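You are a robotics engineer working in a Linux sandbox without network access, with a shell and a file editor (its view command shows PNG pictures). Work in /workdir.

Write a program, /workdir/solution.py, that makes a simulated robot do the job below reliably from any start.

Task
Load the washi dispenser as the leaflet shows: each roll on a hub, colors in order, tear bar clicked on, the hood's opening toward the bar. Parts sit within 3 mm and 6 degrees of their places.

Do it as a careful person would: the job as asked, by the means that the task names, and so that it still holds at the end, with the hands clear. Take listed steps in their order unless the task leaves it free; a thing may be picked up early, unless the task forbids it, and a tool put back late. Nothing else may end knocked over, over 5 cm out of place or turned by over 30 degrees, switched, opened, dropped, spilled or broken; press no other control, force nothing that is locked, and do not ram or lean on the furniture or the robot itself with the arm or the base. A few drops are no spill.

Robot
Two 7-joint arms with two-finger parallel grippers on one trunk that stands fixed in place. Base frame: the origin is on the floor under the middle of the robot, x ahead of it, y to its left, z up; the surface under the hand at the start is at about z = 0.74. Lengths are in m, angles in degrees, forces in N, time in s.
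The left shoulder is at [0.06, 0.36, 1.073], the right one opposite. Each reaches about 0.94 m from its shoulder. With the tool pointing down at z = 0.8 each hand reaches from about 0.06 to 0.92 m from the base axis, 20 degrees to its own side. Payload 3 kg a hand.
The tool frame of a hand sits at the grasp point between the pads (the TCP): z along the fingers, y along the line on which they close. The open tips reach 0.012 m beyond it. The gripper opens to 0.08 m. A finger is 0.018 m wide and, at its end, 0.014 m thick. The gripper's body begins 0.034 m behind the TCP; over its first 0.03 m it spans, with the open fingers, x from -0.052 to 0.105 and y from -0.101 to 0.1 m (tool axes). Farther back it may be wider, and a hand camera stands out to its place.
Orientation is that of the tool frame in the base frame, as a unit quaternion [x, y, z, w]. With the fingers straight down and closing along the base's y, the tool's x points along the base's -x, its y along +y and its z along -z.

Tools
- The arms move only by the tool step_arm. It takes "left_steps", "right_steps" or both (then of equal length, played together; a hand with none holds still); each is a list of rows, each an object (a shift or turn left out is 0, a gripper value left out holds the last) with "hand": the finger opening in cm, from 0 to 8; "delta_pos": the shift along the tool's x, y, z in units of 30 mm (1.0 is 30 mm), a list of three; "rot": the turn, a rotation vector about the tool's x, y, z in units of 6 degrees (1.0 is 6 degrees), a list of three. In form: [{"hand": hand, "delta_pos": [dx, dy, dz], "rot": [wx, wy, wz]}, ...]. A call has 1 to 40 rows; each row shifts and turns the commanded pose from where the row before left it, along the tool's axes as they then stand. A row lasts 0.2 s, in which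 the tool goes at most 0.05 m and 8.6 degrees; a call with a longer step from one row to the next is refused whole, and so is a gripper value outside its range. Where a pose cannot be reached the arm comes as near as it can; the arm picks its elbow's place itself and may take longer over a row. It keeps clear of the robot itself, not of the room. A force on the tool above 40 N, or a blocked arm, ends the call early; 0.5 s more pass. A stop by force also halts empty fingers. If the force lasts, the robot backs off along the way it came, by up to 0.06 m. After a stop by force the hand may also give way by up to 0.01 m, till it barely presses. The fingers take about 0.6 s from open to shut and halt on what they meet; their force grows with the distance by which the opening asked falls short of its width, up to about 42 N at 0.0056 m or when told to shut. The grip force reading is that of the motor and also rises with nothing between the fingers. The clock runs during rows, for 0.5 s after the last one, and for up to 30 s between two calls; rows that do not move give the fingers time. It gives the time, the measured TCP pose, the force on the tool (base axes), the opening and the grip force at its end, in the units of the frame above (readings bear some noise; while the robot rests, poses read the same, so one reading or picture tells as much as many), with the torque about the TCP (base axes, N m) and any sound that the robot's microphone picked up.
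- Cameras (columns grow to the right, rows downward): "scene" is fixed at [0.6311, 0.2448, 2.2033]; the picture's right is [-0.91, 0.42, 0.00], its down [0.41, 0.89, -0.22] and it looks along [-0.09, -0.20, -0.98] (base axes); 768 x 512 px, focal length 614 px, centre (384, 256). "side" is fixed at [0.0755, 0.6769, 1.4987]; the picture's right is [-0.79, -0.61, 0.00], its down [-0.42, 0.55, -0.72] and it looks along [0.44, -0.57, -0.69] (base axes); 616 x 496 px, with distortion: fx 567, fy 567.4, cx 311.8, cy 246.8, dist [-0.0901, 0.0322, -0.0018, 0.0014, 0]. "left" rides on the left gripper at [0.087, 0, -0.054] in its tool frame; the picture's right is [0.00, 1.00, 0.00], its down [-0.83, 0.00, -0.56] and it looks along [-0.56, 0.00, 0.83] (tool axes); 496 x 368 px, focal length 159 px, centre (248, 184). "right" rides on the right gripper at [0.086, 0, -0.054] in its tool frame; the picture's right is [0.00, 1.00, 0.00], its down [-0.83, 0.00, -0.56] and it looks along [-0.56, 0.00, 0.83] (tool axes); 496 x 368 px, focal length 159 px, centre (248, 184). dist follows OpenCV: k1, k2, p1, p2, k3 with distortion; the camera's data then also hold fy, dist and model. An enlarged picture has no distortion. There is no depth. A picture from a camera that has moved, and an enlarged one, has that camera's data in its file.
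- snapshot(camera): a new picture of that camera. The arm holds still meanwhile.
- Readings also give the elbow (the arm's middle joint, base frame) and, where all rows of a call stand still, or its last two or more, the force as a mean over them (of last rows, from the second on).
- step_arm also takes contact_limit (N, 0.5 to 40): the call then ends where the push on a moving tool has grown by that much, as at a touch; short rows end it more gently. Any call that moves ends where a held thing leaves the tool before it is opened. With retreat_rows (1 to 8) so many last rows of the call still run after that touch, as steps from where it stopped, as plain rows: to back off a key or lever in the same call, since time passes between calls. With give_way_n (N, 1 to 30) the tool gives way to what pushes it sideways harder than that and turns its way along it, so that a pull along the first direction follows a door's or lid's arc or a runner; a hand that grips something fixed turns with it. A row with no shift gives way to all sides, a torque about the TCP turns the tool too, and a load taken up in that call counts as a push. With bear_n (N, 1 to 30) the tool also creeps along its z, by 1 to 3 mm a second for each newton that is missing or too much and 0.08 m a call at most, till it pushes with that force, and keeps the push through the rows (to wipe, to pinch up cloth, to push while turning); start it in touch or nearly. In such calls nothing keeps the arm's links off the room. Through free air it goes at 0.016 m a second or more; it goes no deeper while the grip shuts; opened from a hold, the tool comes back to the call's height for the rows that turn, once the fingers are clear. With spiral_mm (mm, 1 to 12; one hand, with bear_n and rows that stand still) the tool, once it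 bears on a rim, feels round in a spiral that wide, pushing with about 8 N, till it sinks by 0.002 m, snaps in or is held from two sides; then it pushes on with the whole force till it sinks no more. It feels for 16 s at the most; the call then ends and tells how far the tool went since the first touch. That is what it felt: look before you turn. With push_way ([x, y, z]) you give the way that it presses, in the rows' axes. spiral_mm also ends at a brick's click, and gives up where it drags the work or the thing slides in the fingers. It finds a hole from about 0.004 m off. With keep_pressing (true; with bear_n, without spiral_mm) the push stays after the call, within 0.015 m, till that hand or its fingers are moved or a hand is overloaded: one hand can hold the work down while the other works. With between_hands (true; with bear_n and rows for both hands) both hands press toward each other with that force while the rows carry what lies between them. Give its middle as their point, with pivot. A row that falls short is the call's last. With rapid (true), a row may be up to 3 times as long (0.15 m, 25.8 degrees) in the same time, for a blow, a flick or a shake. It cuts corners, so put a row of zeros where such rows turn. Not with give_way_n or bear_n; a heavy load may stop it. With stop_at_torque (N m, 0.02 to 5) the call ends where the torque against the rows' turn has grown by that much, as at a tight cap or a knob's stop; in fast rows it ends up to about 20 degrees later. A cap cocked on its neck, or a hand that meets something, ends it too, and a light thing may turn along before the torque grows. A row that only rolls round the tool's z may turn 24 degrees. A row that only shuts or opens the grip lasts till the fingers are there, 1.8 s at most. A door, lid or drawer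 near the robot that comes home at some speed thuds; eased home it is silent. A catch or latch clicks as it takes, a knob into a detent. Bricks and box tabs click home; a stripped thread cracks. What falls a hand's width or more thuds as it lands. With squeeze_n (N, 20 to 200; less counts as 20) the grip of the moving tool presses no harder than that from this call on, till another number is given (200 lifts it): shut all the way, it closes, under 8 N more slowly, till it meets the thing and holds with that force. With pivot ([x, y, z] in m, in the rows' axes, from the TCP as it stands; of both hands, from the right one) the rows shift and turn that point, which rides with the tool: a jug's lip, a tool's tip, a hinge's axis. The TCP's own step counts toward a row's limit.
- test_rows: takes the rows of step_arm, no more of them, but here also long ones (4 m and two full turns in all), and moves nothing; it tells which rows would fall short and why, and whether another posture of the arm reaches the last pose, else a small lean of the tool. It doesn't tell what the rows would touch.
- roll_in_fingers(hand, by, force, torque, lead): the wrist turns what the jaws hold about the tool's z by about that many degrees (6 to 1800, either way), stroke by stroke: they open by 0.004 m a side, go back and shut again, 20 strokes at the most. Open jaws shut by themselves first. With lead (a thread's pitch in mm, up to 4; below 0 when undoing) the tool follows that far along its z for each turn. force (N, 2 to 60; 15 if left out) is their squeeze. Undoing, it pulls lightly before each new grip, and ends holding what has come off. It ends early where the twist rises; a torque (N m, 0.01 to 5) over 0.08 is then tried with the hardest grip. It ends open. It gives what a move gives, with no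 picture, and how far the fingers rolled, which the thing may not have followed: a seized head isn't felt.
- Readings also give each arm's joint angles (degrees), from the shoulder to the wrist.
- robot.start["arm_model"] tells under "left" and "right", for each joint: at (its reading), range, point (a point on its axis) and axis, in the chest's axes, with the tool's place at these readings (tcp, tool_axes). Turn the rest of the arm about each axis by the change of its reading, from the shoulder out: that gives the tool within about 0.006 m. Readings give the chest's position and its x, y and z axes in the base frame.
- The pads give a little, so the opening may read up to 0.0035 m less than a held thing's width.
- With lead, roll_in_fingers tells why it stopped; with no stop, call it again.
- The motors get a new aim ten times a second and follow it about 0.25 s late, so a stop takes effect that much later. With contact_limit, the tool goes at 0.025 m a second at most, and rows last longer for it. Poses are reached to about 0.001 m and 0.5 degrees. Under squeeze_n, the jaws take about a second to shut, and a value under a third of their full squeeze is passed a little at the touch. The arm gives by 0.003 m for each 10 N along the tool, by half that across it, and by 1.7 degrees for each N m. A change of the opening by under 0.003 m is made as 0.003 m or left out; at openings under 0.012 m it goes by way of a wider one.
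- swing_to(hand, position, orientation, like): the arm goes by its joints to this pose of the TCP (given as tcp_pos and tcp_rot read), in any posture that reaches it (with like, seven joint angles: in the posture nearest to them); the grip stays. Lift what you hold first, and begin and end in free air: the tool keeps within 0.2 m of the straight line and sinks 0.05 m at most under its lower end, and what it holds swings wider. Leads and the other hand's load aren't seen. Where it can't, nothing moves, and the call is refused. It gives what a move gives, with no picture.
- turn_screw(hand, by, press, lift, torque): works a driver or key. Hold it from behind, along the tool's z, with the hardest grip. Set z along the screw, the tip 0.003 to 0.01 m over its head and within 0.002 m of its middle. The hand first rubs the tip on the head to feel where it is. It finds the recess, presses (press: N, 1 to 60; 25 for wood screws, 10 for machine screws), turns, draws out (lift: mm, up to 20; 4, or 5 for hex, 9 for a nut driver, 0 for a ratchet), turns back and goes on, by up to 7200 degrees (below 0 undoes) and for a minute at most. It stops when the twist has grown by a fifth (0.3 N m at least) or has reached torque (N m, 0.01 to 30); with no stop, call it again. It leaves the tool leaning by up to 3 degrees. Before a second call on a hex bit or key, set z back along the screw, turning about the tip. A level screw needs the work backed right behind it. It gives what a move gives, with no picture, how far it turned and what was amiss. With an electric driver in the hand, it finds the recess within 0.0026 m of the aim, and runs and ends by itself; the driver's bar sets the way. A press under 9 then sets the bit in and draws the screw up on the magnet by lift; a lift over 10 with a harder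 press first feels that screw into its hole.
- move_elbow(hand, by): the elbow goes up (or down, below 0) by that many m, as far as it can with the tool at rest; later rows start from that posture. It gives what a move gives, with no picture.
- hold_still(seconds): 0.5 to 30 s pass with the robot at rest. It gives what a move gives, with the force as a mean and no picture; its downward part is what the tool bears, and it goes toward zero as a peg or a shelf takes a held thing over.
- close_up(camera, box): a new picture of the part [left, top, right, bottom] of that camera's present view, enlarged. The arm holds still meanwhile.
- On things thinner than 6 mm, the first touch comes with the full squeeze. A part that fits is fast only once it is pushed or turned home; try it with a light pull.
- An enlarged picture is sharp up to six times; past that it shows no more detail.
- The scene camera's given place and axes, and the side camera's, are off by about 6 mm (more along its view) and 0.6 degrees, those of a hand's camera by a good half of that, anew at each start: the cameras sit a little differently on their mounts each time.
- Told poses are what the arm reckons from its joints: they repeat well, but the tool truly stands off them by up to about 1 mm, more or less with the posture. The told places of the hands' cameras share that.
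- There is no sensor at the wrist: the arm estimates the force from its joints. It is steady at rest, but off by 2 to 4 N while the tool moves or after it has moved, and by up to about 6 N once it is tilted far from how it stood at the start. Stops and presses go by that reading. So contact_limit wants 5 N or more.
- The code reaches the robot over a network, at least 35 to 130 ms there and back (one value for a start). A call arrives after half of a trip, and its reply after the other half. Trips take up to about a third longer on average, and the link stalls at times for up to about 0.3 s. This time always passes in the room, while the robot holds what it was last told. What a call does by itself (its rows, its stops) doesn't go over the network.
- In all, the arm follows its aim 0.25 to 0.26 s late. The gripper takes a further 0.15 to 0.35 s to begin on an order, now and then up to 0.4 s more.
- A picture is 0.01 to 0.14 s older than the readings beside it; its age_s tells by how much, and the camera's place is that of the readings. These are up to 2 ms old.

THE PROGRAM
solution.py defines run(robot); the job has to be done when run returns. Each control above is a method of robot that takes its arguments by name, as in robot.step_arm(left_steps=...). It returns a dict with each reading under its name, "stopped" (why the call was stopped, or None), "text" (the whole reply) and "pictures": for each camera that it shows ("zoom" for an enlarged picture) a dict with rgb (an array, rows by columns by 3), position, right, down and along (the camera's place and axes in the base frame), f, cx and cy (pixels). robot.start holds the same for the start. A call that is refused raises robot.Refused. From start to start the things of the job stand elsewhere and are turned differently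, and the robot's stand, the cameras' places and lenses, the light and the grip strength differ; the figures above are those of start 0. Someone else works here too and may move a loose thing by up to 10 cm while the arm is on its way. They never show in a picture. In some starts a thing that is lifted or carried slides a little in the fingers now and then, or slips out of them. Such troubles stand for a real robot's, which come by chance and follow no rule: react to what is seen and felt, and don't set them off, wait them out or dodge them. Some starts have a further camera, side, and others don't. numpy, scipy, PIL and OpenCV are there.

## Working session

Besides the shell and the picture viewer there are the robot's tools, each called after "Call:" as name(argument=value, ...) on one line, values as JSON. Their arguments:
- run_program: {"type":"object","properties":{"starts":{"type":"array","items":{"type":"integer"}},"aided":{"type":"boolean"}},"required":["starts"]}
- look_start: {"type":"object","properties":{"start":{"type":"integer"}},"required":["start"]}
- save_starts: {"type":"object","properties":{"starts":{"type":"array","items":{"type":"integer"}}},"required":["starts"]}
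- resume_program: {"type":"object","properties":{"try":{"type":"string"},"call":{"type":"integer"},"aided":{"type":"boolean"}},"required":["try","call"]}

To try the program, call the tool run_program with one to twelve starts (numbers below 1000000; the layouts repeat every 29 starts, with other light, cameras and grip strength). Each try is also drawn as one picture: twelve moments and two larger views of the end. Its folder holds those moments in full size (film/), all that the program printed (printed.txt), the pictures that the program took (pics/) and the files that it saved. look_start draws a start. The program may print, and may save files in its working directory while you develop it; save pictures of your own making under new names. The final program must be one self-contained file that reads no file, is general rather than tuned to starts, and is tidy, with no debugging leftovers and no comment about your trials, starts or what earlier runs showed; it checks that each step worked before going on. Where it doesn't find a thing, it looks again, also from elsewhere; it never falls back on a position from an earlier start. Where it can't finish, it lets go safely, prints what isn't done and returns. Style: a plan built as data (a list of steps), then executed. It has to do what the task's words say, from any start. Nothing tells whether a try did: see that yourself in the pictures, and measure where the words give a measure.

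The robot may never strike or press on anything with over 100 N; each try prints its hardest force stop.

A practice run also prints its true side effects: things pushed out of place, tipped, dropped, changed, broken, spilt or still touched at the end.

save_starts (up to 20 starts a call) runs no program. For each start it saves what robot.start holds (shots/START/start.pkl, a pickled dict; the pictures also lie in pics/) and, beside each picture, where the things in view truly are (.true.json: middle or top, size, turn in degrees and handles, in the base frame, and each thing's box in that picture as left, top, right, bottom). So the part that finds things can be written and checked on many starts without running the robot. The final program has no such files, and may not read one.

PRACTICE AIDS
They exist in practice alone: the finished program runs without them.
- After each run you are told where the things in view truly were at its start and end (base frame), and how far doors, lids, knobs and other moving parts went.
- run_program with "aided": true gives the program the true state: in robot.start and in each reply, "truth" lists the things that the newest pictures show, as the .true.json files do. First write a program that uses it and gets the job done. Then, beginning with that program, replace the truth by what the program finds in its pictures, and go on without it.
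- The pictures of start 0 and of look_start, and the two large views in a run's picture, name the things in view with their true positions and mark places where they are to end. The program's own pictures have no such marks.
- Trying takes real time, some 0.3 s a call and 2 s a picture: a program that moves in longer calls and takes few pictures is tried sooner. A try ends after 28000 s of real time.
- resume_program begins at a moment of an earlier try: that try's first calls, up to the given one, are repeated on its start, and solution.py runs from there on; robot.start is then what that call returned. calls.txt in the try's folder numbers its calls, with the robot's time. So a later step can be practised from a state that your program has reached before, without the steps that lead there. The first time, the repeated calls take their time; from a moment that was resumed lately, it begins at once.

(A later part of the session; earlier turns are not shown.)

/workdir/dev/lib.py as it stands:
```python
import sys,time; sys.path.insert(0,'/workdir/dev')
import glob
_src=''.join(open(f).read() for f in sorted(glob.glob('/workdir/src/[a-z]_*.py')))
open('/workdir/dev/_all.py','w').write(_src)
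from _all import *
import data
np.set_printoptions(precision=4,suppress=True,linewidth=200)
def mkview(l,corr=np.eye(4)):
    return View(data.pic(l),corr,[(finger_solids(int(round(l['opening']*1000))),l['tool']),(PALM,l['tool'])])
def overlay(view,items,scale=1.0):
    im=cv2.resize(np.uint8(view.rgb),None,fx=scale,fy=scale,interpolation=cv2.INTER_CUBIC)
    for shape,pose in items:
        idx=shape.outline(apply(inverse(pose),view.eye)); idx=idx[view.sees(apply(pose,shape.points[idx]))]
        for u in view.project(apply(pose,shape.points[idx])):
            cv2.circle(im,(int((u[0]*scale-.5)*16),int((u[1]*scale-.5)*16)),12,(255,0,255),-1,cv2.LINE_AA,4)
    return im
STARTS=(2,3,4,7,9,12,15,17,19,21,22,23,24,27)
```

```bash
cd /workdir; grep -n -v -E "travel|test_rows" runs/019_start1/log.txt | sed -n 1,330p | cut -c1-200 | sed -n 1,22p; echo ...; awk 'NR>=150 && NR<=260' runs/019_start1/log.txt | grep -v -E "test_rows" | cut -c1-200
```

```text
3:    5 c8   v4    read_leaflet LEAFLET:0.50 (6,28,53,114,-89)
6:   11 c15  v7    survey 
7:        base BASE (0.483,0.032,0.773) t0 y175.1 err(-1.4,-4.0,0.4) T0 Y175.0
13:   30 c29  v11   calibrate_camera left BASE:0.52 BASE:0.47 BASE:0.52 BASE:0.53 (1.3,-3.1,-1.4,3.8,3.0,1.0) base BASE (0.484,0.036,0.773) t0 y175.3 err(-0.4,0.2,0.4) T0 Y175.0
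19:   52 c43  v15   calibrate_camera right BASE:0.43 BASE:0.48 BASE:0.53 BASE:0.45 (2.3,2.0,1.8,2.3,5.4,2.4) base BASE (0.484,0.036,0.773) t0 y175.1 err(-0.3,-0.1,0.4) T0 Y175.0
22:   62 c64  v32   survey 
23:        base BASE (0.484,0.037,0.773) t0 y175.2 err(0.1,0.7,0.4) T0 Y175.0
24:        roll 1 ROLL (0.507,0.232,0.758) t1 err(-0.3,0.0,0.5) T0 h3
25:        roll 2 ROLL (0.372,0.358,0.757) t1 err(-0.4,-0.1,-0.1) T0 h24
26:        roll 3 ROLL (0.667,0.178,0.752) t14 err(0.4,-0.0,-0.8) T14 h45
27:        roll 4 ROLL (0.488,0.408,0.757) t0 err(-0.5,-0.0,0.3) T0 h117
28:        roll 5 ROLL (0.341,0.217,0.754) t19 err(-0.7,-0.3,-0.8) T18 h-71
29:        hood HOOD (0.591,0.295,0.785) t1 y89.7 err(1.3,0.0,0.1) T0 Y-90.0
30:        tear bar BAR (0.605,-0.219,0.760) t3 y94.4 err(-0.2,-0.5,-0.4) T3 Y-85.0
31:        hub HUB (0.399,-0.294,0.763) t31 err(-0.2,0.6,0.4) T31
32:        hub HUB (0.532,-0.265,0.765) t0 err(-1.0,0.4,2.0) T0
33:        hub HUB (0.633,-0.006,0.764) t0 err(0.1,-0.5,1.1) T0
34:        hub HUB (0.369,-0.345,0.754) t0 err(-0.8,0.4,0.5) T0
35:        hub HUB (0.634,0.075,0.763) t0 err(0.3,-0.1,0.3) T0 [16s]
36:   62 c64  v32   > insert_hub roll 1
37:   62 c64  v32    choose hub right cost 0.0 (0.634,0.075,0.779) yaw12 lean0
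40:   87 c69  v33    inspect HUB:0.72 hub HUB (0.634,0.075,0.764) t0 err(-0.3,-0.3,0.6) T0
...
  364 c266 v62     travel r (0.552,-0.600,1.049) yaw0 lean0 J(-18,1,-8,121,0,58,-26)
  369 c268 v62    travel l (0.569,-0.070,0.826) yaw-110 lean1 J(47,39,-7,99,5,42,-73)
  369 c269 v63    inspect ROLL_WITH_HUB_UP:0.63 roll 3 ROLL_WITH_HUB_UP (0.570,-0.069,0.758) t1 err(0.1,0.7,0.6) T0
  369 c269 v63    choose roll 3 left cost 0.1 (0.570,-0.069,0.771) yaw-110 lean1
  374 c273 v63    feel short 0.5
  377 c275 v63    > hand_over left
  379 c277 v63     travel l (0.591,0.139,0.882) yaw-90 lean45 J(4,22,10,124,66,45,-130)
  379 c278 v64     measure_load ROLL_ON_HUB:0.59 w45.1 held(-2.0,-0.1,12.6) ax(1,1,-57) roll 3 ROLL_ON_HUB (0.591,0.129,0.874) t46 err(-0.2,-0.3,-0.5) T46
  385 c280 v64     travel r (0.588,0.078,0.915) yaw89 lean44 J(12,31,26,109,56,28,-104)
  391 c285 v65     feel short 0.5
  398 c290 v65     travel l (0.551,0.601,1.050) yaw-0 lean0 J(-19,1,-7,120,0,58,-26)
  402 c292 v65    travel r (0.495,0.027,0.849) yaw176 lean0 J(30,25,11,120,-8,35,-128)
  402 c293 v66    measure_load ROLL_ON_HUB:0.54 w44.7 held(-12.0,0.3,4.4) ax(-57,-0,-0) roll 3 ROLL_ON_HUB (0.483,0.028,0.845) t90 err(0.7,-0.2,0.7) T90
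  402 c293 v66    track ROLL_ON_HUB:0.54 BASE:0.51 base BASE (0.484,0.036,0.773) t0 y175.1 err(-0.3,-0.0,0.4) T0 Y175.0
  406 c297 v67    measure_load ROLL_ON_HUB:0.48 w44.7 held(-11.9,0.1,4.0) ax(-57,-0,-1) roll 3 ROLL_ON_HUB (0.484,0.028,0.825) t90 err(1.0,-0.4,0.3) T91
  406 c297 v67    track ROLL_ON_HUB:0.48 BASE:0.42 base BASE (0.473,0.037,0.773) t0 y174.6 err(-11.1,1.1,0.4) T0 Y175.0
  410 c301 v68    measure_load ROLL_ON_HUB:0.49 w44.7 held(-11.9,0.2,3.9) ax(-57,-0,-0) roll 3 ROLL_ON_HUB (0.473,0.028,0.825) t90 err(0.6,-0.5,0.8) T91
  410 c301 v68    track ROLL_ON_HUB:0.49 BASE:0.32 base BASE (0.472,0.037,0.773) t0 y174.9 err(-12.2,0.9,0.4) T0 Y175.0
  415 c304 v68     STOP stopped in row 4 (right hand): the force on the tool changed by as much as was asked; the commanded pose now lies on the row's line, as far along as t
  415 c304 v68    feel short 12.1
  416 c306 v69    measure_load ROLL_ON_HUB:0.50 w44.7 held(-11.9,0.3,3.5) ax(-57,-0,-5) roll 3 ROLL_ON_HUB (0.470,0.029,0.825) t85 err(-0.0,-0.8,0.0) T86
  416 c306 v69    track ROLL_ON_HUB:0.50 BASE:0.29 base BASE (0.472,0.037,0.773) t0 y175.0 err(-11.8,0.8,0.4) T0 Y175.0
  420 c309 v69     STOP stopped in row 4 (right hand): the force on the tool changed by as much as was asked; the commanded pose now lies on the row's line, as far along as t
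  420 c309 v69    feel short 12.0
  421 c311 v70    measure_load ROLL_ON_HUB:0.55 w44.7 held(-11.8,0.0,2.9) ax(-57,-0,-8) roll 3 ROLL_ON_HUB (0.472,0.029,0.825) t88 err(0.9,-0.4,0.0) T89
  421 c311 v70    track ROLL_ON_HUB:0.55 BASE:0.25 base BASE (0.473,0.037,0.773) t0 y175.1 err(-10.7,0.8,0.4) T0 Y175.0
  426 c315 v70     STOP stopped in row 3 (right hand): the force on the tool changed by as much as was asked; the commanded pose now lies on the row's line, as far along as t
  426 c315 v70    feel short 12.1
  427 c316 v70    ! hang_roll the roll 3 does not go into its place ROLL_ON_HUB:0.55 BASE:0.25
  427 c316 v70   PRINT hang roll 3 in its bay: the roll 3 does not go into its place
  427 c316 v70   > withdraw
  428 c317 v70   > empty_hands
  428 c317 v70    > set_down right
  432 c319 v70     travel r (0.591,0.119,0.831) yaw90 lean0 J(44,46,-2,85,2,48,-49)
  432 c320 v71     measure_load ROLL_ON_HUB:0.61 w44.7 held(-11.7,0.2,3.1) ax(-57,-1,-8) roll 3 ROLL_ON_HUB (0.590,0.130,0.828) t82 err(0.4,-0.7,0.7) T82
  436 c322 v71      STOP stopped in row 5 (right hand): the force on the tool changed by as much as was asked; the commanded pose now lies on the row's line, as far along as t
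  436 c322 v71     feel short 0.5
  438 c325 v72     inspect ROLL_ON_HUB:0.55 roll 3 ROLL_ON_HUB (0.599,0.131,0.772) t90 err(0.4,-0.7,0.9) T90
  443 c327 v72    travel r (0.502,-0.150,1.030) yaw0 lean8 J(42,-3,-17,127,2,63,24)
  446 c329 v72    travel l (0.500,0.250,1.030) yaw0 lean8 J(-0,-9,13,134,4,63,10)
  490 c359 v100   travel r (0.451,-0.249,1.000) yaw60 lean0 J(44,-21,-28,150,-12,50,-35)
  493 c361 v100   travel l (0.451,0.350,1.000) yaw-60 lean0 J(3,-22,-1,153,-1,49,-58)
  513 c373 v110   travel l (0.471,0.230,0.980) yaw45 lean0 J(-6,-13,24,147,7,46,58)
  518 c375 v110   travel r (0.471,-0.130,0.981) yaw-45 lean0 J(37,-6,-8,140,-2,46,76)
  518 c384 v119  survey 
        base BASE (0.484,0.036,0.773) t0 y175.1 err(0.4,0.3,0.4) T0 Y175.0
        roll 1 ROLL_ON_HUB (0.549,0.023,0.788) t90 err(1.6,-0.4,0.5) T90 h3
        roll 2 ROLL_ON_HUB (0.516,0.025,0.788) t90 err(2.1,0.4,0.5) T90 h24
        roll 3 ROLL (0.418,-0.114,0.794) t82 err(-95.9,-139.2,6.4) T90 h36
        roll 4 ROLL (0.488,0.408,0.757) t0 err(-0.5,0.1,0.3) T0 h117
        roll 5 ROLL (0.341,0.217,0.754) t19 err(-0.6,-0.2,-0.6) T18 h-71
        hood HOOD (0.593,0.297,0.783) t0 y89.9 err(2.6,1.7,-2.2) T0 Y-90.0
        tear bar BAR (0.605,-0.219,0.759) t3 y94.3 err(0.1,-1.1,-0.8) T3 Y-85.0
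        hub HUB (0.399,-0.295,0.764) t31 err(-0.0,0.5,0.6) T31
        hub HUB (0.369,-0.345,0.755) t0 err(-0.7,0.2,0.6) T0 [68s]
  518 c384 v119  > insert_hub roll 3
  518 c384 v119   > ferry
  518 c384 v119    choose roll 3 left cost 5.0 (0.418,-0.105,0.799) yaw89 lean52
  536 c386 v119     travel r (0.551,-0.600,1.047) yaw0 lean1 J(18,2,-45,120,2,58,-28)
  539 c387 v119     unwind right (0,1,-26,121,1,58,-27)
  542 c389 v119    travel l (0.417,-0.105,0.854) yaw89 lean52 J(10,30,41,125,106,20,28)
  542 c390 v120    inspect ROLL:0.44 roll 3 ROLL (0.418,-0.119,0.788) t93 err(-96.2,-144.4,-0.2) T90
  542 c390 v120    choose roll 3 left cost 7.9 (0.418,-0.109,0.792) yaw90 lean48
  548 c394 v120    feel short 1.1
  552 c398 v120    ! ferry the fingers missed the roll 3 ROLL:0.44
  552 c398 v120   ! insert_hub the fingers missed the roll 3 ROLL:0.44
  552 c398 v120  PRINT put a hub into roll 3: the fingers missed the roll 3
  552 c398 v120  > withdraw
  558 c402 v120   travel l (0.500,0.250,1.031) yaw0 lean8 J(-6,-10,19,134,5,63,10)
  561 c404 v120   travel r (0.500,-0.150,1.032) yaw0 lean8 J(22,-4,3,128,4,63,22)
  561 c418 v134  survey 
        base BASE (0.484,0.036,0.773) t0 y175.1 err(0.3,0.5,0.4) T0 Y175.0
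        roll 1 ROLL_ON_HUB (0.548,0.023,0.788) t90 err(1.5,-0.2,0.5) T90 h3
        roll 2 ROLL_ON_HUB (0.516,0.026,0.788) t90 err(2.0,0.5,0.5) T90 h24
        roll 3 ROLL_ON_HUB (0.600,0.132,0.772) t90 err(0.6,0.3,0.9) T90 h46
        roll 4 ROLL (0.488,0.408,0.757) t0 err(-0.1,0.1,0.4) T0 h117
        roll 5 ROLL (0.342,0.217,0.754) t19 err(-0.4,-0.2,-0.6) T18 h-71
        hood HOOD (0.593,0.296,0.784) t1 y90.4 err(2.8,1.2,-1.2) T0 Y-90.0
        tear bar BAR (0.605,-0.219,0.759) t3 y94.4 err(-0.1,-0.8,-0.7) T3 Y-85.0
        hub HUB (0.399,-0.294,0.763) t31 err(-0.0,0.6,0.3) T31
        hub HUB (0.369,-0.345,0.755) t0 err(-0.7,0.4,0.5) T0 [16s]
  561 c418 v134  > hang_roll roll 3
  561 c418 v134   choose roll 3 right cost 2.8 (0.600,0.122,0.776) yaw89 lean1
  580 c420 v134    travel l (0.550,0.599,1.048) yaw-0 lean0 J(-23,1,-4,121,0,58,-26)
  585 c422 v134   travel r (0.601,0.122,0.829) yaw89 lean2 J(31,50,14,80,-12,53,-41)
  585 c423 v135   inspect ROLL_ON_HUB:0.52 roll 3 ROLL_ON_HUB (0.599,0.131,0.772) t89 err(0.3,-0.7,0.8) T90
  585 c423 v135   choose roll 3 right cost 2.9 (0.599,0.121,0.776) yaw88 lean1
  590 c427 v135   feel short 0.3
  597 c432 v135   travel r (0.493,0.028,0.849) yaw175 lean0 J(10,29,32,120,-26,38,-116)
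  597 c433 v136   measure_load ROLL_ON_HUB:0.59 w44.0 held(-10.0,0.2,3.9) ax(-57,-0,-0) roll 3 ROLL_ON_HUB (0.483,0.029,0.845) t90 err(0.4,-0.2,0.5) T91
  597 c433 v136   track ROLL_ON_HUB:0.59 BASE:0.50 base BASE (0.483,0.036,0.773) t0 y175.1 err(-0.6,0.0,0.4) T0 Y175.0
  601 c437 v137   measure_load ROLL_ON_HUB:0.52 w44.0 held(-9.9,-0.3,3.7) ax(-57,-0,-0) roll 3 ROLL_ON_HUB (0.483,0.028,0.825) t89 err(0.8,-0.2,0.0) T90
  601 c437 v137   track ROLL_ON_HUB:0.52 BASE:0.55 base BASE (0.484,0.036,0.773) t0 y175.0 err(-0.4,0.3,0.4) T0 Y175.0
  607 c441 v137   feel short 0.7
  608 c442 v137   feel short 0.8
  609 c443 v137   feel short 0.4
  611 c446 v138    track BASE:0.57 base BASE (0.484,0.036,0.773) t0 y175.1 err(-0.4,0.1,0.4) T0 Y175.0
  611 c446 v138   confirm_mounted True BASE:0.57 ROLL_ON_HUB:0.41 wide washi roll (1.3,-0.1,-0.5) T90
  611 c446 v138  > insert_hub roll 4
  611 c446 v138   > ferry
  611 c446 v138    choose roll 4 left cost 1.5 (0.489,0.407,0.766) yaw-55 lean15
  621 c448 v138     travel r (0.547,-0.601,1.050) yaw-0 lean0 J(-30,0,4,121,0,58,-26)
  624 c450 v138    travel l (0.491,0.406,0.821) yaw-55 lean15 J(-13,14,9,143,-28,34,-35)
  624 c451 v139    inspect ROLL:0.74 roll 4 ROLL (0.488,0.408,0.757) t0 err(0.2,0.5,0.5) T0
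  624 c451 v139    choose roll 4 left cost 1.5 (0.489,0.407,0.766) yaw-55 lean15
  628 c453 v139    feel short 0.9
  632 c456 v139    > set_down left
  635 c458 v139     travel l (0.489,0.168,0.821) yaw-90 lean15 J(4,19,21,136,-35,38,-35)
  635 c459 v140     measure_load ROLL:0.55 w44.0 held(-0.8,0.3,9.5) ax(15,0,-55) roll 4 ROLL (0.490,0.170,0.812) t0 err(-0.2,-0.2,-0.2) T0
  640 c463 v140     feel short 0.9
  642 c466 v141     inspect ROLL:0.80 roll 4 ROLL (0.491,0.169,0.757) t0 err(0.6,0.2,0.2) T0
```

```bash
cd /workdir; python dev/views.py 019_start1 66 67 68 120; awk 'NR>=335 && NR<=460' runs/019_start1/log.txt | grep -v -E "test_rows" | cut -c1-200
```

```text
  826 c605 v161    feel short 0.9
  837 c613 v161    travel r (0.550,-0.600,1.049) yaw-0 lean0 J(-110,22,90,120,-24,63,-8)
  840 c614 v161    unwind right (-44,1,18,120,-0,59,-26)
  845 c616 v161   travel l (0.428,0.032,0.850) yaw176 lean0 J(43,14,-1,139,1,27,-143)
  845 c617 v162   measure_load ROLL_ON_HUB:0.54 w44.2 held(-9.7,-0.1,3.5) ax(-57,0,-0) roll 5 ROLL_ON_HUB (0.418,0.032,0.846) t90 err(0.9,-0.5,1.0) T90
  845 c617 v162   track ROLL_ON_HUB:0.54 BASE:0.48 base BASE (0.484,0.036,0.773) t0 y175.5 err(-0.2,0.5,0.4) T0 Y175.0
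  848 c621 v163   measure_load ROLL_ON_HUB:0.50 w44.2 held(-10.1,0.4,3.6) ax(-57,0,0) roll 5 ROLL_ON_HUB (0.418,0.033,0.825) t90 err(1.0,0.1,0.7) T91
  848 c621 v163   track ROLL_ON_HUB:0.50 BASE:0.56 base BASE (0.484,0.036,0.773) t0 y175.4 err(-0.3,0.3,0.4) T0 Y175.0
  854 c625 v163   feel short 1.0
  854 c626 v163   feel short 0.9
  856 c627 v163   feel short 0.2
  858 c630 v164    track BASE:0.63 base BASE (0.484,0.036,0.773) t0 y175.5 err(-0.1,0.2,0.4) T0 Y175.0
  858 c630 v164   confirm_mounted False BASE:0.63 ROLL_ON_HUB:0.52 wide washi roll (-1.6,0.4,-0.5) T90
  858 c630 v164  > hang_roll roll 5
  861 c632 v164   travel l (0.439,0.032,0.899) yaw176 lean0 J(43,8,-2,137,1,35,-144)
  867 c635 v165   travel l (0.398,0.035,0.899) yaw-4 lean0 J(52,4,-8,143,1,33,38)
  867 c636 v166    track BASE:0.57 base BASE (0.484,0.036,0.773) t0 y175.5 err(-0.1,0.2,0.4) T0 Y175.0
  867 c636 v166   confirm_mounted True BASE:0.57 ROLL_ON_HUB:0.42 wide washi roll (-1.6,0.4,-0.5) T90
  867 c636 v166  > click_bar tear bar
  874 c638 v166     travel l (0.550,0.600,1.051) yaw-0 lean0 J(20,1,-47,121,1,58,-27)
  876 c639 v166      ! unwind the left arm does not unwind BASE:0.57 ROLL_ON_HUB:0.42
  876 c639 v166     ! travel the left arm does not unwind BASE:0.57 ROLL_ON_HUB:0.42
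  876 c639 v166    ! examine the left arm does not unwind BASE:0.57 ROLL_ON_HUB:0.42
  876 c639 v166   ! click_bar the left arm does not unwind BASE:0.57 ROLL_ON_HUB:0.42
  876 c639 v166  PRINT click the tear bar on: the left arm does not unwind
  876 c639 v166  > withdraw
  879 c641 v166   travel l (0.501,0.250,1.031) yaw-0 lean8 J(34,-10,-20,134,-1,63,15)
  882 c643 v166   travel r (0.501,-0.149,1.030) yaw-0 lean8 J(-21,-5,45,127,7,64,20)
  882 c658 v181  survey 
        base BASE (0.484,0.037,0.773) t0 y175.2 err(0.4,0.5,0.4) T0 Y175.0
        roll 1 ROLL_ON_HUB (0.549,0.023,0.788) t90 err(1.6,-0.1,0.5) T90 h3
        roll 2 ROLL_ON_HUB (0.516,0.026,0.788) t90 err(2.1,0.6,0.5) T90 h24
        roll 3 ROLL_ON_HUB (0.484,0.028,0.788) t90 err(1.7,0.4,0.5) T90 h46
        roll 4 ROLL_ON_HUB (0.451,0.031,0.788) t90 err(1.3,0.1,0.5) T90 h117
        roll 5 ROLL_ON_HUB (0.419,0.034,0.788) t90 err(-1.2,0.8,0.5) T90 h-71
        hood HOOD (0.593,0.297,0.782) t0 y89.9 err(2.7,1.6,-2.6) T0 Y-90.0
        tear bar BAR (0.605,-0.219,0.759) t3 y94.4 err(0.2,-0.8,-0.8) T3 Y-85.0 [22s]
  882 c658 v181  > click_bar tear bar
  908 c660 v181     travel l (0.550,0.600,1.051) yaw0 lean0 J(18,1,-44,121,0,58,-26)
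  910 c661 v181      ! unwind the left arm does not unwind BAR:0.53
  910 c661 v181     ! travel the left arm does not unwind BAR:0.53
  910 c661 v181    ! examine the left arm does not unwind BAR:0.53
  910 c661 v181   ! click_bar the left arm does not unwind BAR:0.53
  910 c661 v181  PRINT click the tear bar on: the left arm does not unwind
  910 c661 v181  > withdraw
  912 c663 v181   travel r (0.501,-0.151,1.030) yaw-0 lean8 J(-21,-5,45,128,8,63,19)
  914 c665 v181   travel l (0.501,0.251,1.030) yaw0 lean8 J(32,-9,-18,134,-1,63,15)
  914 c680 v196  survey 
        base BASE (0.485,0.038,0.773) t0 y174.4 err(1.1,1.9,0.4) T0 Y175.0
        roll 1 ROLL_ON_HUB (0.549,0.023,0.788) t90 err(2.1,0.4,0.5) T90 h3
        roll 2 ROLL_ON_HUB (0.517,0.027,0.788) t90 err(2.7,1.6,0.5) T90 h24
        roll 3 ROLL_ON_HUB (0.484,0.030,0.788) t90 err(2.3,1.7,0.5) T90 h46
        roll 4 ROLL_ON_HUB (0.452,0.033,0.788) t90 err(1.9,1.9,0.5) T90 h117
        roll 5 ROLL_ON_HUB (0.420,0.036,0.788) t90 err(-0.4,3.1,0.5) T90 h-71
        hood HOOD (0.591,0.295,0.785) t0 y89.6 err(1.4,-0.1,-0.4) T0 Y-90.0
        tear bar BAR (0.605,-0.219,0.759) t3 y94.3 err(-0.1,-0.7,-0.6) T3 Y-85.0 [24s]
  914 c680 v196  > click_bar tear bar
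  942 c682 v196     travel l (0.551,0.601,1.050) yaw0 lean0 J(16,1,-43,120,2,58,-27)
  944 c683 v196     unwind left (-7,1,-19,121,1,58,-27)
  946 c685 v196    travel r (0.585,-0.220,0.870) yaw4 lean0 J(-19,21,34,128,-20,36,24)
  952 c688 v197    travel r (0.625,-0.217,0.870) yaw-176 lean0 J(-43,43,61,117,-50,51,-138)
  952 c689 v198   examine BAR:0.63 tear bar BAR (0.605,-0.219,0.759) t3 y94.4 err(-0.1,-0.5,-0.6) T3 Y-85.0 holes 0.98 [4s]
  952 c689 v198   choose tear bar right cost 0.3 (0.605,-0.219,0.769) yaw94 lean3
  961 c691 v198   travel r (0.605,-0.218,0.823) yaw94 lean3 J(-31,36,43,122,-37,36,-56)
  961 c692 v199   inspect BAR:0.60 tear bar BAR (0.605,-0.219,0.759) t3 y94.4 err(-0.1,-0.5,-0.6) T3 Y-85.0
  961 c692 v199   choose tear bar right cost 0.3 (0.605,-0.219,0.769) yaw94 lean3
  966 c696 v199   feel short 1.0
  975 c703 v199   travel r (0.488,0.075,0.823) yaw-5 lean0 J(18,36,28,113,-27,38,68)
  975 c704 v200   measure_load BAR:0.48 w11.0 held(-0.2,-0.0,15.1) ax(-0,0,-57) tear bar BAR (0.488,0.075,0.814) t0 y-5.3 err(0.3,-0.2,-0.2) T1 Y175.0
  975 c704 v200   track BAR:0.48 BASE:0.46 base BASE (0.483,0.036,0.773) t0 y175.1 err(-0.6,-0.4,0.4) T0 Y175.0
  979 c708 v201   measure_load BAR:0.51 w11.0 held(0.5,0.1,15.2) ax(-0,0,-57) tear bar BAR (0.486,0.073,0.792) t1 y-5.3 err(-0.4,-0.3,0.3) T1 Y175.0
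  979 c708 v201   track BAR:0.51 BASE:0.42 base BASE (0.483,0.036,0.773) t0 y175.4 err(-0.8,0.4,0.4) T0 Y175.0
  984 c712 v201    STOP stopped in row 3 (right hand): the force on the tool changed by as much as was asked; the commanded pose now lies on the row's line, as far along as t
  984 c712 v201   feel short 5.3
  984 c714 v202   measure_load BAR:0.52 w11.0 held(-0.3,0.2,14.7) ax(1,1,-57) tear bar BAR (0.485,0.073,0.793) t1 y-4.3 err(0.2,0.2,0.2) T2 Y176.0
  984 c714 v202   track BAR:0.52 BASE:0.46 base BASE (0.483,0.036,0.773) t0 y175.2 err(-0.6,0.1,0.4) T0 Y175.0
  989 c718 v202   feel short 1.9
  993 c719 v202    STOP stopped in row 16 (right hand): the force on the tool changed by as much as was asked; the commanded pose now lies on the row's line, as far along as 
  993 c719 v202    SOUND heard: snap
  993 c719 v202   feel short 15.8
  996 c722 v202  > put_hood_on hood
 1000 c724 v202     travel r (0.549,-0.600,1.051) yaw0 lean0 J(-29,0,3,121,-0,58,-26)
 1003 c726 v202    travel l (0.571,0.295,0.895) yaw-0 lean0 J(10,11,-3,134,1,35,6)
 1009 c729 v203    travel l (0.612,0.296,0.895) yaw180 lean0 J(-13,17,20,126,-10,38,-167)
 1009 c730 v204   examine HOOD:0.23 hood HOOD (0.591,0.295,0.786) t1 y-89.9 err(0.6,0.4,1.1) T0 Y-90.0 (0.07,0.04,0.26,0.24)
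 1009 c730 v204   choose hood left cost 0.5 (0.591,0.297,0.823) yaw90 lean15
 1020 c732 v204   travel l (0.592,0.297,0.879) yaw90 lean15 J(16,16,-12,129,30,39,71)
 1020 c733 v205   inspect HOOD:0.25 hood HOOD (0.590,0.295,0.785) t0 y-89.8 err(0.1,-0.2,0.1) T0 Y-90.0
 1020 c733 v205   choose hood left cost 0.5 (0.590,0.297,0.822) yaw90 lean15
 1025 c737 v205   feel short 1.0
 1032 c742 v205   travel l (0.483,0.028,0.912) yaw-5 lean15 J(29,17,7,119,6,57,27)
 1032 c743 v206   measure_load HOOD:0.29 w11.7 held(-8.3,-0.0,82.7) ax(3,0,-57) hood HOOD (0.478,0.029,0.866) t12 y175.2 err(-4.5,0.7,-10.4) T1 Y175.0
 1032 c743 v206   track HOOD:0.29 BASE:0.23 base BASE (0.483,0.036,0.773) t0 y175.4 err(0.4,0.1,0.4) T0 Y175.0
 1036 c747 v207   measure_load HOOD:0.31 w11.7 held(-8.3,0.0,83.9) ax(3,0,-57) hood HOOD (0.483,0.028,0.856) t0 y175.4 err(-2.5,-0.3,-11.5) T12 Y175.0
 1036 c747 v207   track HOOD:0.31 BASE:0.25 base BASE (0.483,0.036,0.773) t0 y175.5 err(-0.1,0.3,0.4) T0 Y175.0
 1041 c751 v207    STOP stopped in row 5 (left hand): the force on the tool changed by as much as was asked; the commanded pose now lies on the row's line, as far along as th
 1041 c751 v207   feel short 32.8
 1042 c753 v208   measure_load HOOD:0.33 w11.7 held(-8.1,0.0,82.1) ax(3,0,-57) hood HOOD (0.483,0.028,0.859) t0 y175.8 err(-2.3,0.5,-9.4) T12 Y176.0
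 1042 c753 v208   track HOOD:0.33 BASE:0.22 base BASE (0.483,0.036,0.773) t0 y175.6 err(0.1,0.2,0.4) T0 Y175.0
 1047 c757 v208    STOP stopped in row 5 (left hand): the force on the tool changed by as much as was asked; the commanded pose now lies on the row's line, as far along as th
 1047 c757 v208   feel short 34.0
 1047 c759 v209   measure_load HOOD:0.31 w11.7 held(-7.4,0.0,83.2) ax(3,-0,-57) hood HOOD (0.482,0.027,0.855) t0 y175.8 err(-2.1,0.0,-11.0) T11 Y176.0
 1047 c759 v209   track HOOD:0.31 BASE:0.24 base BASE (0.483,0.036,0.773) t0 y175.6 err(-0.0,0.2,0.4) T0 Y175.0
 1053 c763 v209    STOP stopped in row 6 (left hand): the force on the tool changed by as much as was asked; the commanded pose now lies on the row's line, as far along as th
 1053 c763 v209   feel short 31.3
 1054 c764 v209   ! put_hood_on the hood does not go into its place HOOD:0.31 BASE:0.24
 1054 c764 v209  PRINT put the hood on: the hood does not go into its place
 1054 c764 v209  > withdraw
 1055 c765 v209  > empty_hands
 1055 c765 v209   > set_down left
 1058 c767 v209    travel l (0.570,0.212,0.833) yaw-60 lean3 J(14,21,2,129,-6,32,-39)
 1058 c768 v210    measure_load HOOD:0.32 w11.7 held(-3.9,0.0,81.1) ax(1,0,-57) hood HOOD (0.571,0.212,0.788) t2 y120.3 err(-1.5,2.2,-8.5) T7 Y120.0
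 1060 c769 v210    STOP stopped in row 2 (left hand): the force on the tool passed its limit at 40 N (the readings are from after the stop); the commanded pose is now the mea
 1060 c769 v210    ! set_down the left arm did not get where it was sent (stopped in row 2 (left hand): the force on the tool passed its limit at 40 N (the readings are from after the stop); the comma
 1060 c769 v210   ! empty_hands the left arm did not get where it was sent (stopped in row 2 (left hand): the force on the tool passed its limit at 40 N (the readings are from after the stop); the com
 1060 c769 v210  PRINT empty the hands: the left arm did not get where it was sent (stopped in row 2 (left hand): the force on the tool passed its limit at 40 N (the readings are from after the stop);
 1060 c769 v210  > withdraw
 1061 c770 v210  > empty_hands
 1061 c770 v210   > set_down left
 1066 c772 v210    travel l (0.571,0.208,0.827) yaw60 lean1 J(26,22,-9,130,10,29,69)
 1066 c773 v211    measure_load HOOD:0.42 w11.7 held(-0.1,0.0,75.3) ax(-0,0,-57) hood HOOD (0.570,0.207,0.788) t2 y-120.3 err(-1.0,-0.9,-2.8) T1 Y-120.0
 1067 c774 v211    STOP stopped in row 2 (left hand): the force on the tool passed its limit at 45 N (the readings are from after the stop); the commanded pose is now the mea
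 1067 c774 v211    ! set_down the left arm did not get where it was sent (stopped in row 2 (left hand): the force on the tool passed its limit at 45 N (the readings are from after the stop); the comma
 1067 c774 v211   ! empty_hands the left arm did not get where it was sent (stopped in row 2 (left hand): the force on the tool passed its limit at 45 N (the readings are from after the stop); the com
 1067 c774 v211  PRINT empty the hands: the left arm did not get where it was sent (stopped in row 2 (left hand): the force on the tool passed its limit at 45 N (the readings are from after the stop);
 1067 c774 v211  > withdraw
```

View /tmp/s.png

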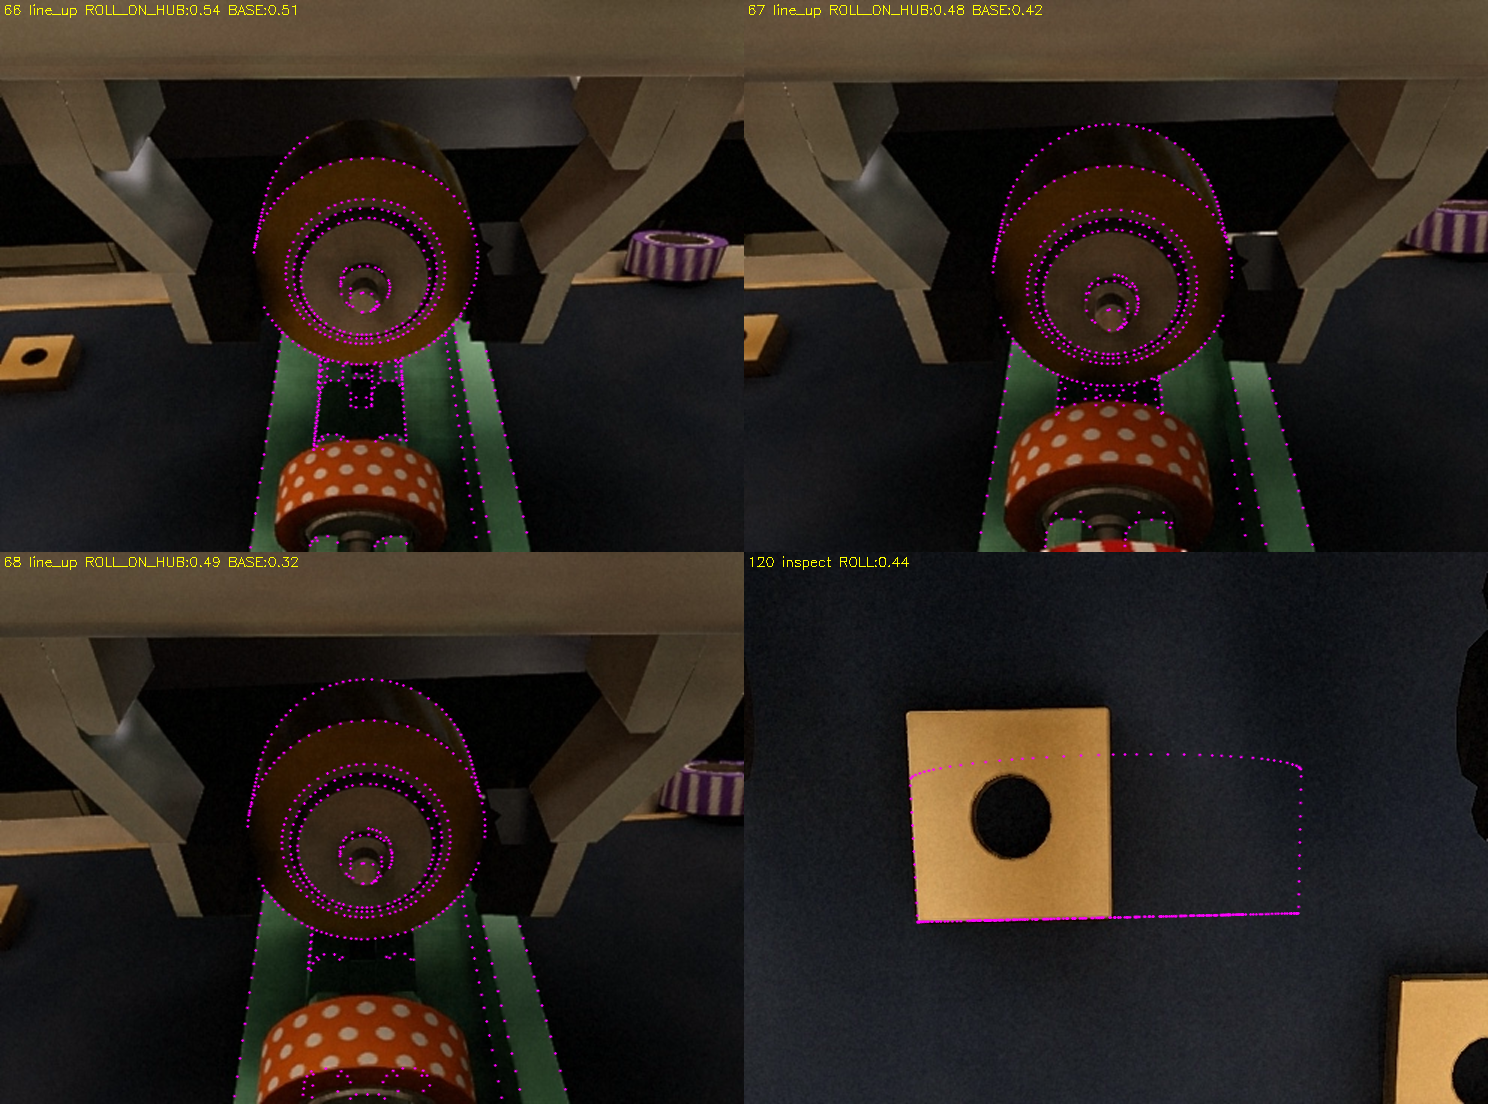

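```bash
cd /workdir; python dev/views.py 019_start1 205 206 207 211; awk 'NR>=235 && NR<=300' runs/019_start5/log.txt | grep -v -E "test_rows" | cut -c1-200
```

```text
  548 c408 v94    travel l (0.507,0.019,0.821) yaw-132 lean15 J(5,33,35,120,-51,44,-55)
  548 c409 v95    measure_load HUB:0.65 w33.2 held(-4.7,-0.0,19.9) ax(16,0,-55) hub HUB (0.507,0.019,0.801) t2 err(0.0,0.5,-0.1) T2
  548 c409 v95    track HUB:0.65 ROLL:0.71 roll 4 ROLL (0.509,0.020,0.757) t0 err(-0.5,0.4,-0.3) T0
  551 c413 v96    measure_load HUB:0.67 w33.2 held(-4.6,0.1,19.7) ax(16,0,-55) hub HUB (0.510,0.021,0.785) t1 err(0.1,-0.2,-0.3) T1
  551 c413 v96    track HUB:0.67 ROLL:0.68 roll 4 ROLL (0.509,0.020,0.757) t0 err(-0.5,0.3,-0.4) T0
  556 c417 v96    feel short 0.7
  558 c420 v97    inspect ROLL_WITH_HUB_UP:0.62 roll 4 ROLL_WITH_HUB_UP (0.510,0.021,0.757) t2 err(-0.2,0.6,0.3) T0
  558 c420 v97   > hang_roll roll 4
  558 c420 v97    choose roll 4 left cost 0.3 (0.509,0.020,0.770) yaw26 lean2
  564 c422 v97    travel l (0.510,0.021,0.826) yaw26 lean1 J(20,26,16,124,-17,31,75)
  564 c423 v98    inspect ROLL_WITH_HUB_UP:0.60 roll 4 ROLL_WITH_HUB_UP (0.509,0.020,0.757) t0 err(-0.6,0.1,-0.3) T0
  564 c423 v98    choose roll 4 left cost 0.3 (0.509,0.020,0.770) yaw26 lean0
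  569 c427 v98    feel short 0.6
  573 c431 v98    > hand_over left
  579 c433 v98     travel l (0.510,0.029,0.883) yaw-90 lean45 J(-42,50,67,139,-12,6,-68)
  579 c434 v99     measure_load ROLL_ON_HUB:0.63 w44.0 held(-1.3,-0.6,13.1) ax(0,-0,-57) roll 4 ROLL_ON_HUB (0.509,0.019,0.874) t45 err(-0.8,-0.5,0.2) T45
  585 c436 v99     travel r (0.510,-0.034,0.912) yaw91 lean45 J(24,13,6,132,78,38,-127)
  589 c439 v100    feel short 0.7
  599 c447 v100    travel l (0.550,0.601,1.047) yaw-0 lean0 J(-131,-5,103,121,6,59,-31)
  603 c448 v100    unwind left (-28,1,2,120,0,58,-26)
  606 c450 v100   travel r (0.593,0.181,0.848) yaw102 lean0 J(56,55,-16,68,15,59,-64)
  606 c451 v101   measure_load ROLL_ON_HUB:0.52 w44.0 held(-10.5,0.3,3.1) ax(-57,-0,0) roll 4 ROLL_ON_HUB (0.590,0.191,0.845) t90 err(0.4,-1.2,-0.2) T90
  606 c451 v101   track ROLL_ON_HUB:0.52 BASE:0.31 base BASE (0.606,0.161,0.773) t0 y102.6 err(-0.1,-0.8,0.4) T0 Y103.0
  610 c455 v102   measure_load ROLL_ON_HUB:0.55 w44.0 held(-9.9,-0.1,-1.2) ax(-57,0,-1) roll 4 ROLL_ON_HUB (0.592,0.192,0.831) t89 err(0.0,-1.4,-0.7) T90
  610 c455 v102   track ROLL_ON_HUB:0.55 BASE:0.39 base BASE (0.606,0.161,0.773) t0 y102.6 err(-0.0,-0.7,0.4) T0 Y103.0
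  614 c458 v102   STOP stopped in row 1 (right hand): the force on the tool passed its limit at 41 N (the readings are from after the stop); the commanded pose is now the me
  614 c458 v102   ! hang_roll the right arm did not get where it was sent (stopped in row 1 (right hand): the force on the tool passed its limit at 41 N (the readings are from after the stop); the com
  614 c458 v102  PRINT hang roll 4 in its bay: the right arm did not get where it was sent (stopped in row 1 (right hand): the force on the tool passed its limit at 41 N (the readings are from after t
  614 c458 v102  > withdraw
  616 c459 v102  > empty_hands
  616 c459 v102   > set_down right
  618 c461 v102    travel r (0.638,-0.004,0.826) yaw150 lean0 J(39,41,-9,96,9,43,-124)
  618 c462 v103    measure_load ROLL_ON_HUB:0.57 w44.3 held(-9.7,-0.1,-2.9) ax(-57,0,-1) roll 4 ROLL_ON_HUB (0.630,0.001,0.829) t89 err(0.2,-0.9,-0.6) T89
  623 c466 v103    feel short 1.1
  626 c469 v104     ! inspect the roll 4 is not where it was ROLL_ON_HUB:0.09
  626 c469 v104    ! set_down the roll 4 is not where it was ROLL_ON_HUB:0.09
  626 c469 v104   ! empty_hands the roll 4 is not where it was ROLL_ON_HUB:0.09
  626 c469 v104  PRINT empty the hands: the roll 4 is not where it was
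  626 c469 v104  > withdraw
  634 c473 v104   travel r (0.600,-0.100,1.030) yaw-0 lean8 J(60,19,-40,104,16,70,15)
  638 c475 v104   travel l (0.599,0.300,1.030) yaw-0 lean8 J(-10,6,17,116,-1,66,7)
  638 c498 v127  survey 
        base BASE (0.605,0.161,0.773) t0 y102.5 err(-1.2,-0.8,0.4) T0 Y103.0
        roll 1 ROLL_ON_HUB (0.611,0.096,0.788) t90 err(-1.1,-2.1,0.5) T90 h4
        roll 2 ROLL_ON_HUB (0.604,0.128,0.788) t90 err(-1.2,-2.3,0.5) T90 h25
        roll 3 ROLL_ON_HUB (0.597,0.159,0.788) t90 err(-8.2,29.4,0.5) T90 h48
        roll 4 ROLL (0.515,-0.072,0.775) t93 err(-144.6,-58.1,18.1) T0 h36
        roll 5 ROLL (0.570,0.443,0.757) t1 err(-1.2,-0.5,0.0) T0 h-80
        hood HOOD (0.715,0.385,0.785) t0 y59.2 err(-1.3,-0.6,-0.2) T0 Y59.0
        tear bar BAR (0.679,-0.144,0.764) t1 y90.3 err(-1.5,0.6,1.0) T0 Y-90.0
        hub HUB (0.486,-0.113,0.764) t31 err(-0.5,-0.5,1.4) T31
        hub HUB (0.659,-0.014,0.766) t6 err(-1.1,-0.4,1.7) T6 [24s]
  638 c498 v127  > insert_hub roll 4
  638 c498 v127   > ferry
  638 c498 v127    choose roll 4 right cost 7.6 (0.515,-0.079,0.781) yaw90 lean18
  666 c500 v127     travel l (0.549,0.600,1.051) yaw-0 lean0 J(-26,1,-0,121,-0,58,-26)
  670 c502 v127    travel r (0.515,-0.079,0.836) yaw90 lean18 J(44,21,-12,132,50,26,-103)
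  670 c503 v128     ! inspect the roll 4 is not where it was ROLL:0.11
  670 c503 v128    ! ferry the roll 4 is not where it was ROLL:0.11
  670 c503 v128   ! insert_hub the roll 4 is not where it was ROLL:0.11
  670 c503 v128  PRINT put a hub into roll 4: the roll 4 is not where it was
  670 c503 v128  > withdraw
  677 c507 v128   travel r (0.600,-0.100,1.030) yaw-0 lean8 J(56,18,-34,103,14,70,16)
  679 c509 v128   travel l (0.601,0.299,1.030) yaw0 lean8 J(-8,6,15,116,-1,66,7)
  679 c530 v149  survey 
        base BASE (0.605,0.161,0.773) t0 y102.4 err(-1.1,-0.7,0.4) T0 Y103.0
```

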